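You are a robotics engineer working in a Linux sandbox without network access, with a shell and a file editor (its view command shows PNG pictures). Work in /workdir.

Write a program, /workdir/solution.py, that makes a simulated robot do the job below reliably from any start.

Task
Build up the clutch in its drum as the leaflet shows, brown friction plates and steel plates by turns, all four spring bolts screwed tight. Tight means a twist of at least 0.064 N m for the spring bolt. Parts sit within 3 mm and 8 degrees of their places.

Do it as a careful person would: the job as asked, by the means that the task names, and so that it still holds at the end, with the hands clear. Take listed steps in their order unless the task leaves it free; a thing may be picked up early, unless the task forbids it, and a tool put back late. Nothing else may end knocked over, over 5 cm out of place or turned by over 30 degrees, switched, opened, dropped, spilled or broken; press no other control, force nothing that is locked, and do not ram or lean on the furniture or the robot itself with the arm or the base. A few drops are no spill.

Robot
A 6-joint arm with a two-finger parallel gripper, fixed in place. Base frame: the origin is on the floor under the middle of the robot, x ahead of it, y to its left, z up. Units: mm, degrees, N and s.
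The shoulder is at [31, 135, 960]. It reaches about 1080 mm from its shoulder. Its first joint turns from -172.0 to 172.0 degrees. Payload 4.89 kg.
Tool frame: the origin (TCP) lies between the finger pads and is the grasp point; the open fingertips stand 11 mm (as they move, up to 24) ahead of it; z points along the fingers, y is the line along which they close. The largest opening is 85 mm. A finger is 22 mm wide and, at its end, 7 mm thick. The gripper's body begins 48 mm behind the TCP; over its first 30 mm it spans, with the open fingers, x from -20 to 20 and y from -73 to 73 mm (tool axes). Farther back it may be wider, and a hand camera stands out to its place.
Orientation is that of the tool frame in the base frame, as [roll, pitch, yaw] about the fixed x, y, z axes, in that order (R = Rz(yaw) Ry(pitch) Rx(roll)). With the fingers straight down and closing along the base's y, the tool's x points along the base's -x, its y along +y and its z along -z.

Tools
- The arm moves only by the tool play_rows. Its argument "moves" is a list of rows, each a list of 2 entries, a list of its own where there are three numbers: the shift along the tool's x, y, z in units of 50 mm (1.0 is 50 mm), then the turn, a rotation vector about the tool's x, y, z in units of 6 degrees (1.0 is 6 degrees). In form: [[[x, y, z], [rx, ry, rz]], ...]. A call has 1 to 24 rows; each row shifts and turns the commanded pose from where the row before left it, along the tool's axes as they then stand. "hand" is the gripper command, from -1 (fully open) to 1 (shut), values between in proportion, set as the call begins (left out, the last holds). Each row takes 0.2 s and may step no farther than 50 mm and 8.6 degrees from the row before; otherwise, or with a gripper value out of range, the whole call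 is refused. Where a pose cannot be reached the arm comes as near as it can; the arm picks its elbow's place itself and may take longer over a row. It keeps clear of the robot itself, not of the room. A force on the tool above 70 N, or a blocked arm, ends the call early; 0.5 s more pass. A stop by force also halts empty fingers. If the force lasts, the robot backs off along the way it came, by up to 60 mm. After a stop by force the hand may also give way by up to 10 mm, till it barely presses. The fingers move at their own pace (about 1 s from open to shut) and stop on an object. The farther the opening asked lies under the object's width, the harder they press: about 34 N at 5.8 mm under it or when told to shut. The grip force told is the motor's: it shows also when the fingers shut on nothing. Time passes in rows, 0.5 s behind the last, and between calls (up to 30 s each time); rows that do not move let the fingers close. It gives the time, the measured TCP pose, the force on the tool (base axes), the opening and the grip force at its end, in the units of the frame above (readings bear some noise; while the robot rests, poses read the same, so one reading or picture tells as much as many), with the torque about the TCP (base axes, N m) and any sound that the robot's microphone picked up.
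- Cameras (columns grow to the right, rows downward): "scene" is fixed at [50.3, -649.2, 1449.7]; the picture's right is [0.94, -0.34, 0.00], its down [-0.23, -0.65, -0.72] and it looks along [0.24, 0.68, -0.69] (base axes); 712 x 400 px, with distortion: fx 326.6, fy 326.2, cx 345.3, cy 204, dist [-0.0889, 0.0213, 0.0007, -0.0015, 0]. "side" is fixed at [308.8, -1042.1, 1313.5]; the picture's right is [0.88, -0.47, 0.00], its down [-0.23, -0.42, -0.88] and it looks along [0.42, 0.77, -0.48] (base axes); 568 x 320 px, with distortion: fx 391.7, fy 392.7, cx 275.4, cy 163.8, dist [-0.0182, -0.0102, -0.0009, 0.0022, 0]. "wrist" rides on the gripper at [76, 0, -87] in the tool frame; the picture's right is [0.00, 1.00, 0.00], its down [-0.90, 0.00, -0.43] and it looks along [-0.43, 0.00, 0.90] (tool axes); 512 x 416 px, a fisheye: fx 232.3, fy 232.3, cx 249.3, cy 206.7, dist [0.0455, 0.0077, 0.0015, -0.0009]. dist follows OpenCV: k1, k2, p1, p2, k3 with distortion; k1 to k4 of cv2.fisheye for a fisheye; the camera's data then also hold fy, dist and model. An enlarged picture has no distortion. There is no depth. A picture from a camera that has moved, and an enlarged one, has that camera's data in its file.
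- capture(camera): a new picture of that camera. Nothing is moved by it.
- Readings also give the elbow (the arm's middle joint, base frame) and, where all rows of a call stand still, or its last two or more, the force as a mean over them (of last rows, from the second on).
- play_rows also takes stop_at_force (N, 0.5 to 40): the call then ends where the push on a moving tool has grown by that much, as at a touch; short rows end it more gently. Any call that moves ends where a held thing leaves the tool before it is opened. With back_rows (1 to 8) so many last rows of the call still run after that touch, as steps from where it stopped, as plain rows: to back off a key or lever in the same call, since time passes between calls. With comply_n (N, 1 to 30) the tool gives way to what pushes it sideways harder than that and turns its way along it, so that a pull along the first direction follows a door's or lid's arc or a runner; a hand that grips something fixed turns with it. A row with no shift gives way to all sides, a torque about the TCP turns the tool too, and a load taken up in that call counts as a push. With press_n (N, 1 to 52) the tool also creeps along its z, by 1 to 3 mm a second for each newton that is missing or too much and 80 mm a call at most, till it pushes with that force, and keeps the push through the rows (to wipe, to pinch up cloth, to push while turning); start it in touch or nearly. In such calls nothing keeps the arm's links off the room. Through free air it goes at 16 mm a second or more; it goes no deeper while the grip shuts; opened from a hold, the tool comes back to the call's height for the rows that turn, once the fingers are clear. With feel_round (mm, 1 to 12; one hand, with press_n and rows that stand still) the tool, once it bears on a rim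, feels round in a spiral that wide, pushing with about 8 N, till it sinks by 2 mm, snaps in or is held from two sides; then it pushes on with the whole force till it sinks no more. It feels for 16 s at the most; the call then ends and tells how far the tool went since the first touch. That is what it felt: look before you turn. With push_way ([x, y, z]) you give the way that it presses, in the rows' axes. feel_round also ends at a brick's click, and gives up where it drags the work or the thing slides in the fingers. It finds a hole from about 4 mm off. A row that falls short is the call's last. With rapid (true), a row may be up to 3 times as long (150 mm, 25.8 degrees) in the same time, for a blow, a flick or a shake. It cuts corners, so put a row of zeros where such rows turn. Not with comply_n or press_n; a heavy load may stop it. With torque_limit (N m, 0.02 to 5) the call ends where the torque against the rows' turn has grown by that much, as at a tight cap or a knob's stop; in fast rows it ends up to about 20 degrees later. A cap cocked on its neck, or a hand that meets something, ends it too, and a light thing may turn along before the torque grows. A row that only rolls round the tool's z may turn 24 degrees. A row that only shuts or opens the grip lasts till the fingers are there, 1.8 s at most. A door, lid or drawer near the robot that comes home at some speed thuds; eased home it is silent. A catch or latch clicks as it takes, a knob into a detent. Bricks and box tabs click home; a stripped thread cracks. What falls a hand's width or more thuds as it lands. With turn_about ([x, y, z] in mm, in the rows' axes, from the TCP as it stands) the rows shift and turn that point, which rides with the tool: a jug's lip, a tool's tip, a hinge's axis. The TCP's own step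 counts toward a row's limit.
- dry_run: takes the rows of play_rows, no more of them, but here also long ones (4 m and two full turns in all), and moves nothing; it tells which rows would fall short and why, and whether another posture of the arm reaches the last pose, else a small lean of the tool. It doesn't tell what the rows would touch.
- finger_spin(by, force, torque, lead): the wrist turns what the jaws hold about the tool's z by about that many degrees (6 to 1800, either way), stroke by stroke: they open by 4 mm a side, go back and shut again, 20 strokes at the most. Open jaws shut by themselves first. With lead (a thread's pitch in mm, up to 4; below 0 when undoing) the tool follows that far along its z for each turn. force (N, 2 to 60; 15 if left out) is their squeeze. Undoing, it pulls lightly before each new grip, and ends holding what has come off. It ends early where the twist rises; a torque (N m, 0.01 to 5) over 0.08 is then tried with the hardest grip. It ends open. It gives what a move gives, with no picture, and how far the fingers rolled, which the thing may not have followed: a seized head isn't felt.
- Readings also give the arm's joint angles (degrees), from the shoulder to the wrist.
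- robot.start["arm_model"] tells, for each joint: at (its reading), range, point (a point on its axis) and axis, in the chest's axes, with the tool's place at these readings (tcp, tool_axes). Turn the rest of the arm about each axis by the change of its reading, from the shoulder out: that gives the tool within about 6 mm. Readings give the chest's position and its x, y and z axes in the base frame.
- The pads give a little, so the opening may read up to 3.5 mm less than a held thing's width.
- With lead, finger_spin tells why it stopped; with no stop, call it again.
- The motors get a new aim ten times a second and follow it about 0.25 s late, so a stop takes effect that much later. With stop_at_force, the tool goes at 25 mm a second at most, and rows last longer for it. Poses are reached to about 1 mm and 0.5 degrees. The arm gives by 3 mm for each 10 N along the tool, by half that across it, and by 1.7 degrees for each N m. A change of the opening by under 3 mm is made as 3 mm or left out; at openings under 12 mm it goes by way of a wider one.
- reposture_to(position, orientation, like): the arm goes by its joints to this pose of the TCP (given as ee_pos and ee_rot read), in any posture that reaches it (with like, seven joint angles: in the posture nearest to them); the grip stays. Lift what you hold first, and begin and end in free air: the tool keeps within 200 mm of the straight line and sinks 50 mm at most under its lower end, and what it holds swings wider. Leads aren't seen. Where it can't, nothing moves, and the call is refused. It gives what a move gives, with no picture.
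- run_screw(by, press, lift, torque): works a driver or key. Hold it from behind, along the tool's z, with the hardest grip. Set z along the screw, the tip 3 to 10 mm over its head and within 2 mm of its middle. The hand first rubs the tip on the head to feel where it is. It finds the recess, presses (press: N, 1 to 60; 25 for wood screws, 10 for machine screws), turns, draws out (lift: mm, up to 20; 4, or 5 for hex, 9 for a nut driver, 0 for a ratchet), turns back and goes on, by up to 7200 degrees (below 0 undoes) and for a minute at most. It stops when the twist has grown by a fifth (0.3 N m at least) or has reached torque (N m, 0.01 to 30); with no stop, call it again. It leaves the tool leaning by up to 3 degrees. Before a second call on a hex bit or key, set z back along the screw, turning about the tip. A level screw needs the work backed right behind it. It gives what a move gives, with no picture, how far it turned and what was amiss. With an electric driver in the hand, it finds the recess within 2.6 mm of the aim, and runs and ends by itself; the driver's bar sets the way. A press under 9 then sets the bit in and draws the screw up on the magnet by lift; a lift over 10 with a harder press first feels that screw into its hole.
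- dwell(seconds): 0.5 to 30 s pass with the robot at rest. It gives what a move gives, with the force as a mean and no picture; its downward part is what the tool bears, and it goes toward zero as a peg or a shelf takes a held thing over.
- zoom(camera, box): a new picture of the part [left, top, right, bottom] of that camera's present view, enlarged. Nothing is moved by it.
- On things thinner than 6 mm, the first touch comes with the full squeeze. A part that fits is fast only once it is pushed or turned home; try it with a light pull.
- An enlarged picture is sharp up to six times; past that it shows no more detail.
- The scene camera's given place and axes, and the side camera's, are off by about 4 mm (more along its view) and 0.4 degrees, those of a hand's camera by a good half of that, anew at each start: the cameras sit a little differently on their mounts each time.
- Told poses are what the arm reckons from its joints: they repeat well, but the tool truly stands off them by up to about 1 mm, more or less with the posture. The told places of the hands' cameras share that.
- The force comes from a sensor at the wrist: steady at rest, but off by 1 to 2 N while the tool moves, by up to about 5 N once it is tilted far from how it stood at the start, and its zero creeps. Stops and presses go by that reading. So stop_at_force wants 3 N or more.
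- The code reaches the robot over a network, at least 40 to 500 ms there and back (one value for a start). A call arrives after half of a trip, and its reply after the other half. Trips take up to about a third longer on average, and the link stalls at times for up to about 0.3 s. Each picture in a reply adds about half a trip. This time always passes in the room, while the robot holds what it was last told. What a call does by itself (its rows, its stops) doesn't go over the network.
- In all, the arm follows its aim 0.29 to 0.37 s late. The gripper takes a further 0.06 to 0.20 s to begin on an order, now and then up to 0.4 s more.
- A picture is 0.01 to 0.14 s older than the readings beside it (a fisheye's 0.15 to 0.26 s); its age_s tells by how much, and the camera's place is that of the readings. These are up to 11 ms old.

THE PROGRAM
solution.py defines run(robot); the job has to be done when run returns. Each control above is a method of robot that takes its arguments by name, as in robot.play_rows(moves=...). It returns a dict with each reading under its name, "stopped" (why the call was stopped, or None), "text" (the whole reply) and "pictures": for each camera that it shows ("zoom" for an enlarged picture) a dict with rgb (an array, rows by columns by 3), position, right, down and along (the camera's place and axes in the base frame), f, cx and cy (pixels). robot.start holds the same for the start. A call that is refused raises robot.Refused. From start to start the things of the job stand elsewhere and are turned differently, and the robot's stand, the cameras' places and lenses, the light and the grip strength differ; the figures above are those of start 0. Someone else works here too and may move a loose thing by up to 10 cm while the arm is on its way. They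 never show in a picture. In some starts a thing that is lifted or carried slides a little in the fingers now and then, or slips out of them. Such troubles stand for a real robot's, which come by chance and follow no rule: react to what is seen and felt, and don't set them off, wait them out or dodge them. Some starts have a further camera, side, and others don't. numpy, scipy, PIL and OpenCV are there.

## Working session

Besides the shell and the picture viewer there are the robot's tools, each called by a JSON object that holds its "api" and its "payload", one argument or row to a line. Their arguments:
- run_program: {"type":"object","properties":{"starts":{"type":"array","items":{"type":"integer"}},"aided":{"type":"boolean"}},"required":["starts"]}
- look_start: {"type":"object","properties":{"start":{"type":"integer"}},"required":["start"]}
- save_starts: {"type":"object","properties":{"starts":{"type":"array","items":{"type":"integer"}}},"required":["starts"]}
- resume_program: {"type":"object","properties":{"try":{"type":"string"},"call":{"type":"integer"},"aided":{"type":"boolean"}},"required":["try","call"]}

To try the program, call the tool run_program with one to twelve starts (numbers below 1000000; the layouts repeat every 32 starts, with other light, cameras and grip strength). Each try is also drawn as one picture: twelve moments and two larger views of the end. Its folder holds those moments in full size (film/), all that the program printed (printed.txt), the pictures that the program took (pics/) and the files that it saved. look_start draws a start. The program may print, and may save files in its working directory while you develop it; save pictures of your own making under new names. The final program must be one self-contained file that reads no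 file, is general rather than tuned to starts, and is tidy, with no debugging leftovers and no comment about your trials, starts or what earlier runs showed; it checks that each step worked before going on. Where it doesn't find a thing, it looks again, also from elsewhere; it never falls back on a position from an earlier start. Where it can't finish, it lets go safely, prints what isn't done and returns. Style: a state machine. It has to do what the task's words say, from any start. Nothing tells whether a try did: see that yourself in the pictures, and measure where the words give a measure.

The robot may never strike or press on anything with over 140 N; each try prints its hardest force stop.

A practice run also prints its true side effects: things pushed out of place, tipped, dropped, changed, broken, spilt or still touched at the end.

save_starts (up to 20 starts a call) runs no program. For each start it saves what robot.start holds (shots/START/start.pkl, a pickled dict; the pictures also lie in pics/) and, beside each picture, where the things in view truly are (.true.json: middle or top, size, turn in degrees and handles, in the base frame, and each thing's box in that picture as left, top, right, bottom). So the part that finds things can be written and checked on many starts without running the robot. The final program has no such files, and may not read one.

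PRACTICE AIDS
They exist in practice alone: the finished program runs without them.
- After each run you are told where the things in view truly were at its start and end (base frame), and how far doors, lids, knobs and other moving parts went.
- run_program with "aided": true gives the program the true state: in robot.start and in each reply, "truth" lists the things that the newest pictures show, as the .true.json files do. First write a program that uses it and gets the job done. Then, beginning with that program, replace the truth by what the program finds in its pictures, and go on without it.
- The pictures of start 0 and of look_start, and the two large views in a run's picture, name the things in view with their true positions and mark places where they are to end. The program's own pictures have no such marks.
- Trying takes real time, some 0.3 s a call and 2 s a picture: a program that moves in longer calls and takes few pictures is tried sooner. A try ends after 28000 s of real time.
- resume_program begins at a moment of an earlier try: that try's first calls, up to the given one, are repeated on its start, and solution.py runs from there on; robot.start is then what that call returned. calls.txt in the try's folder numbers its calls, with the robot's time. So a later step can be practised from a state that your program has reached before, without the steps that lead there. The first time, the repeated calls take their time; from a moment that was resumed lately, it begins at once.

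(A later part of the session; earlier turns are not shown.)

View /tmp/ends054.png

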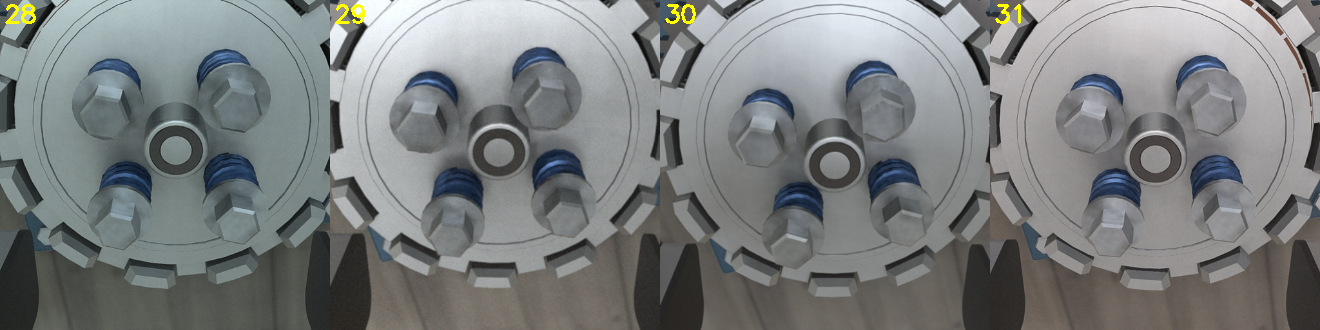

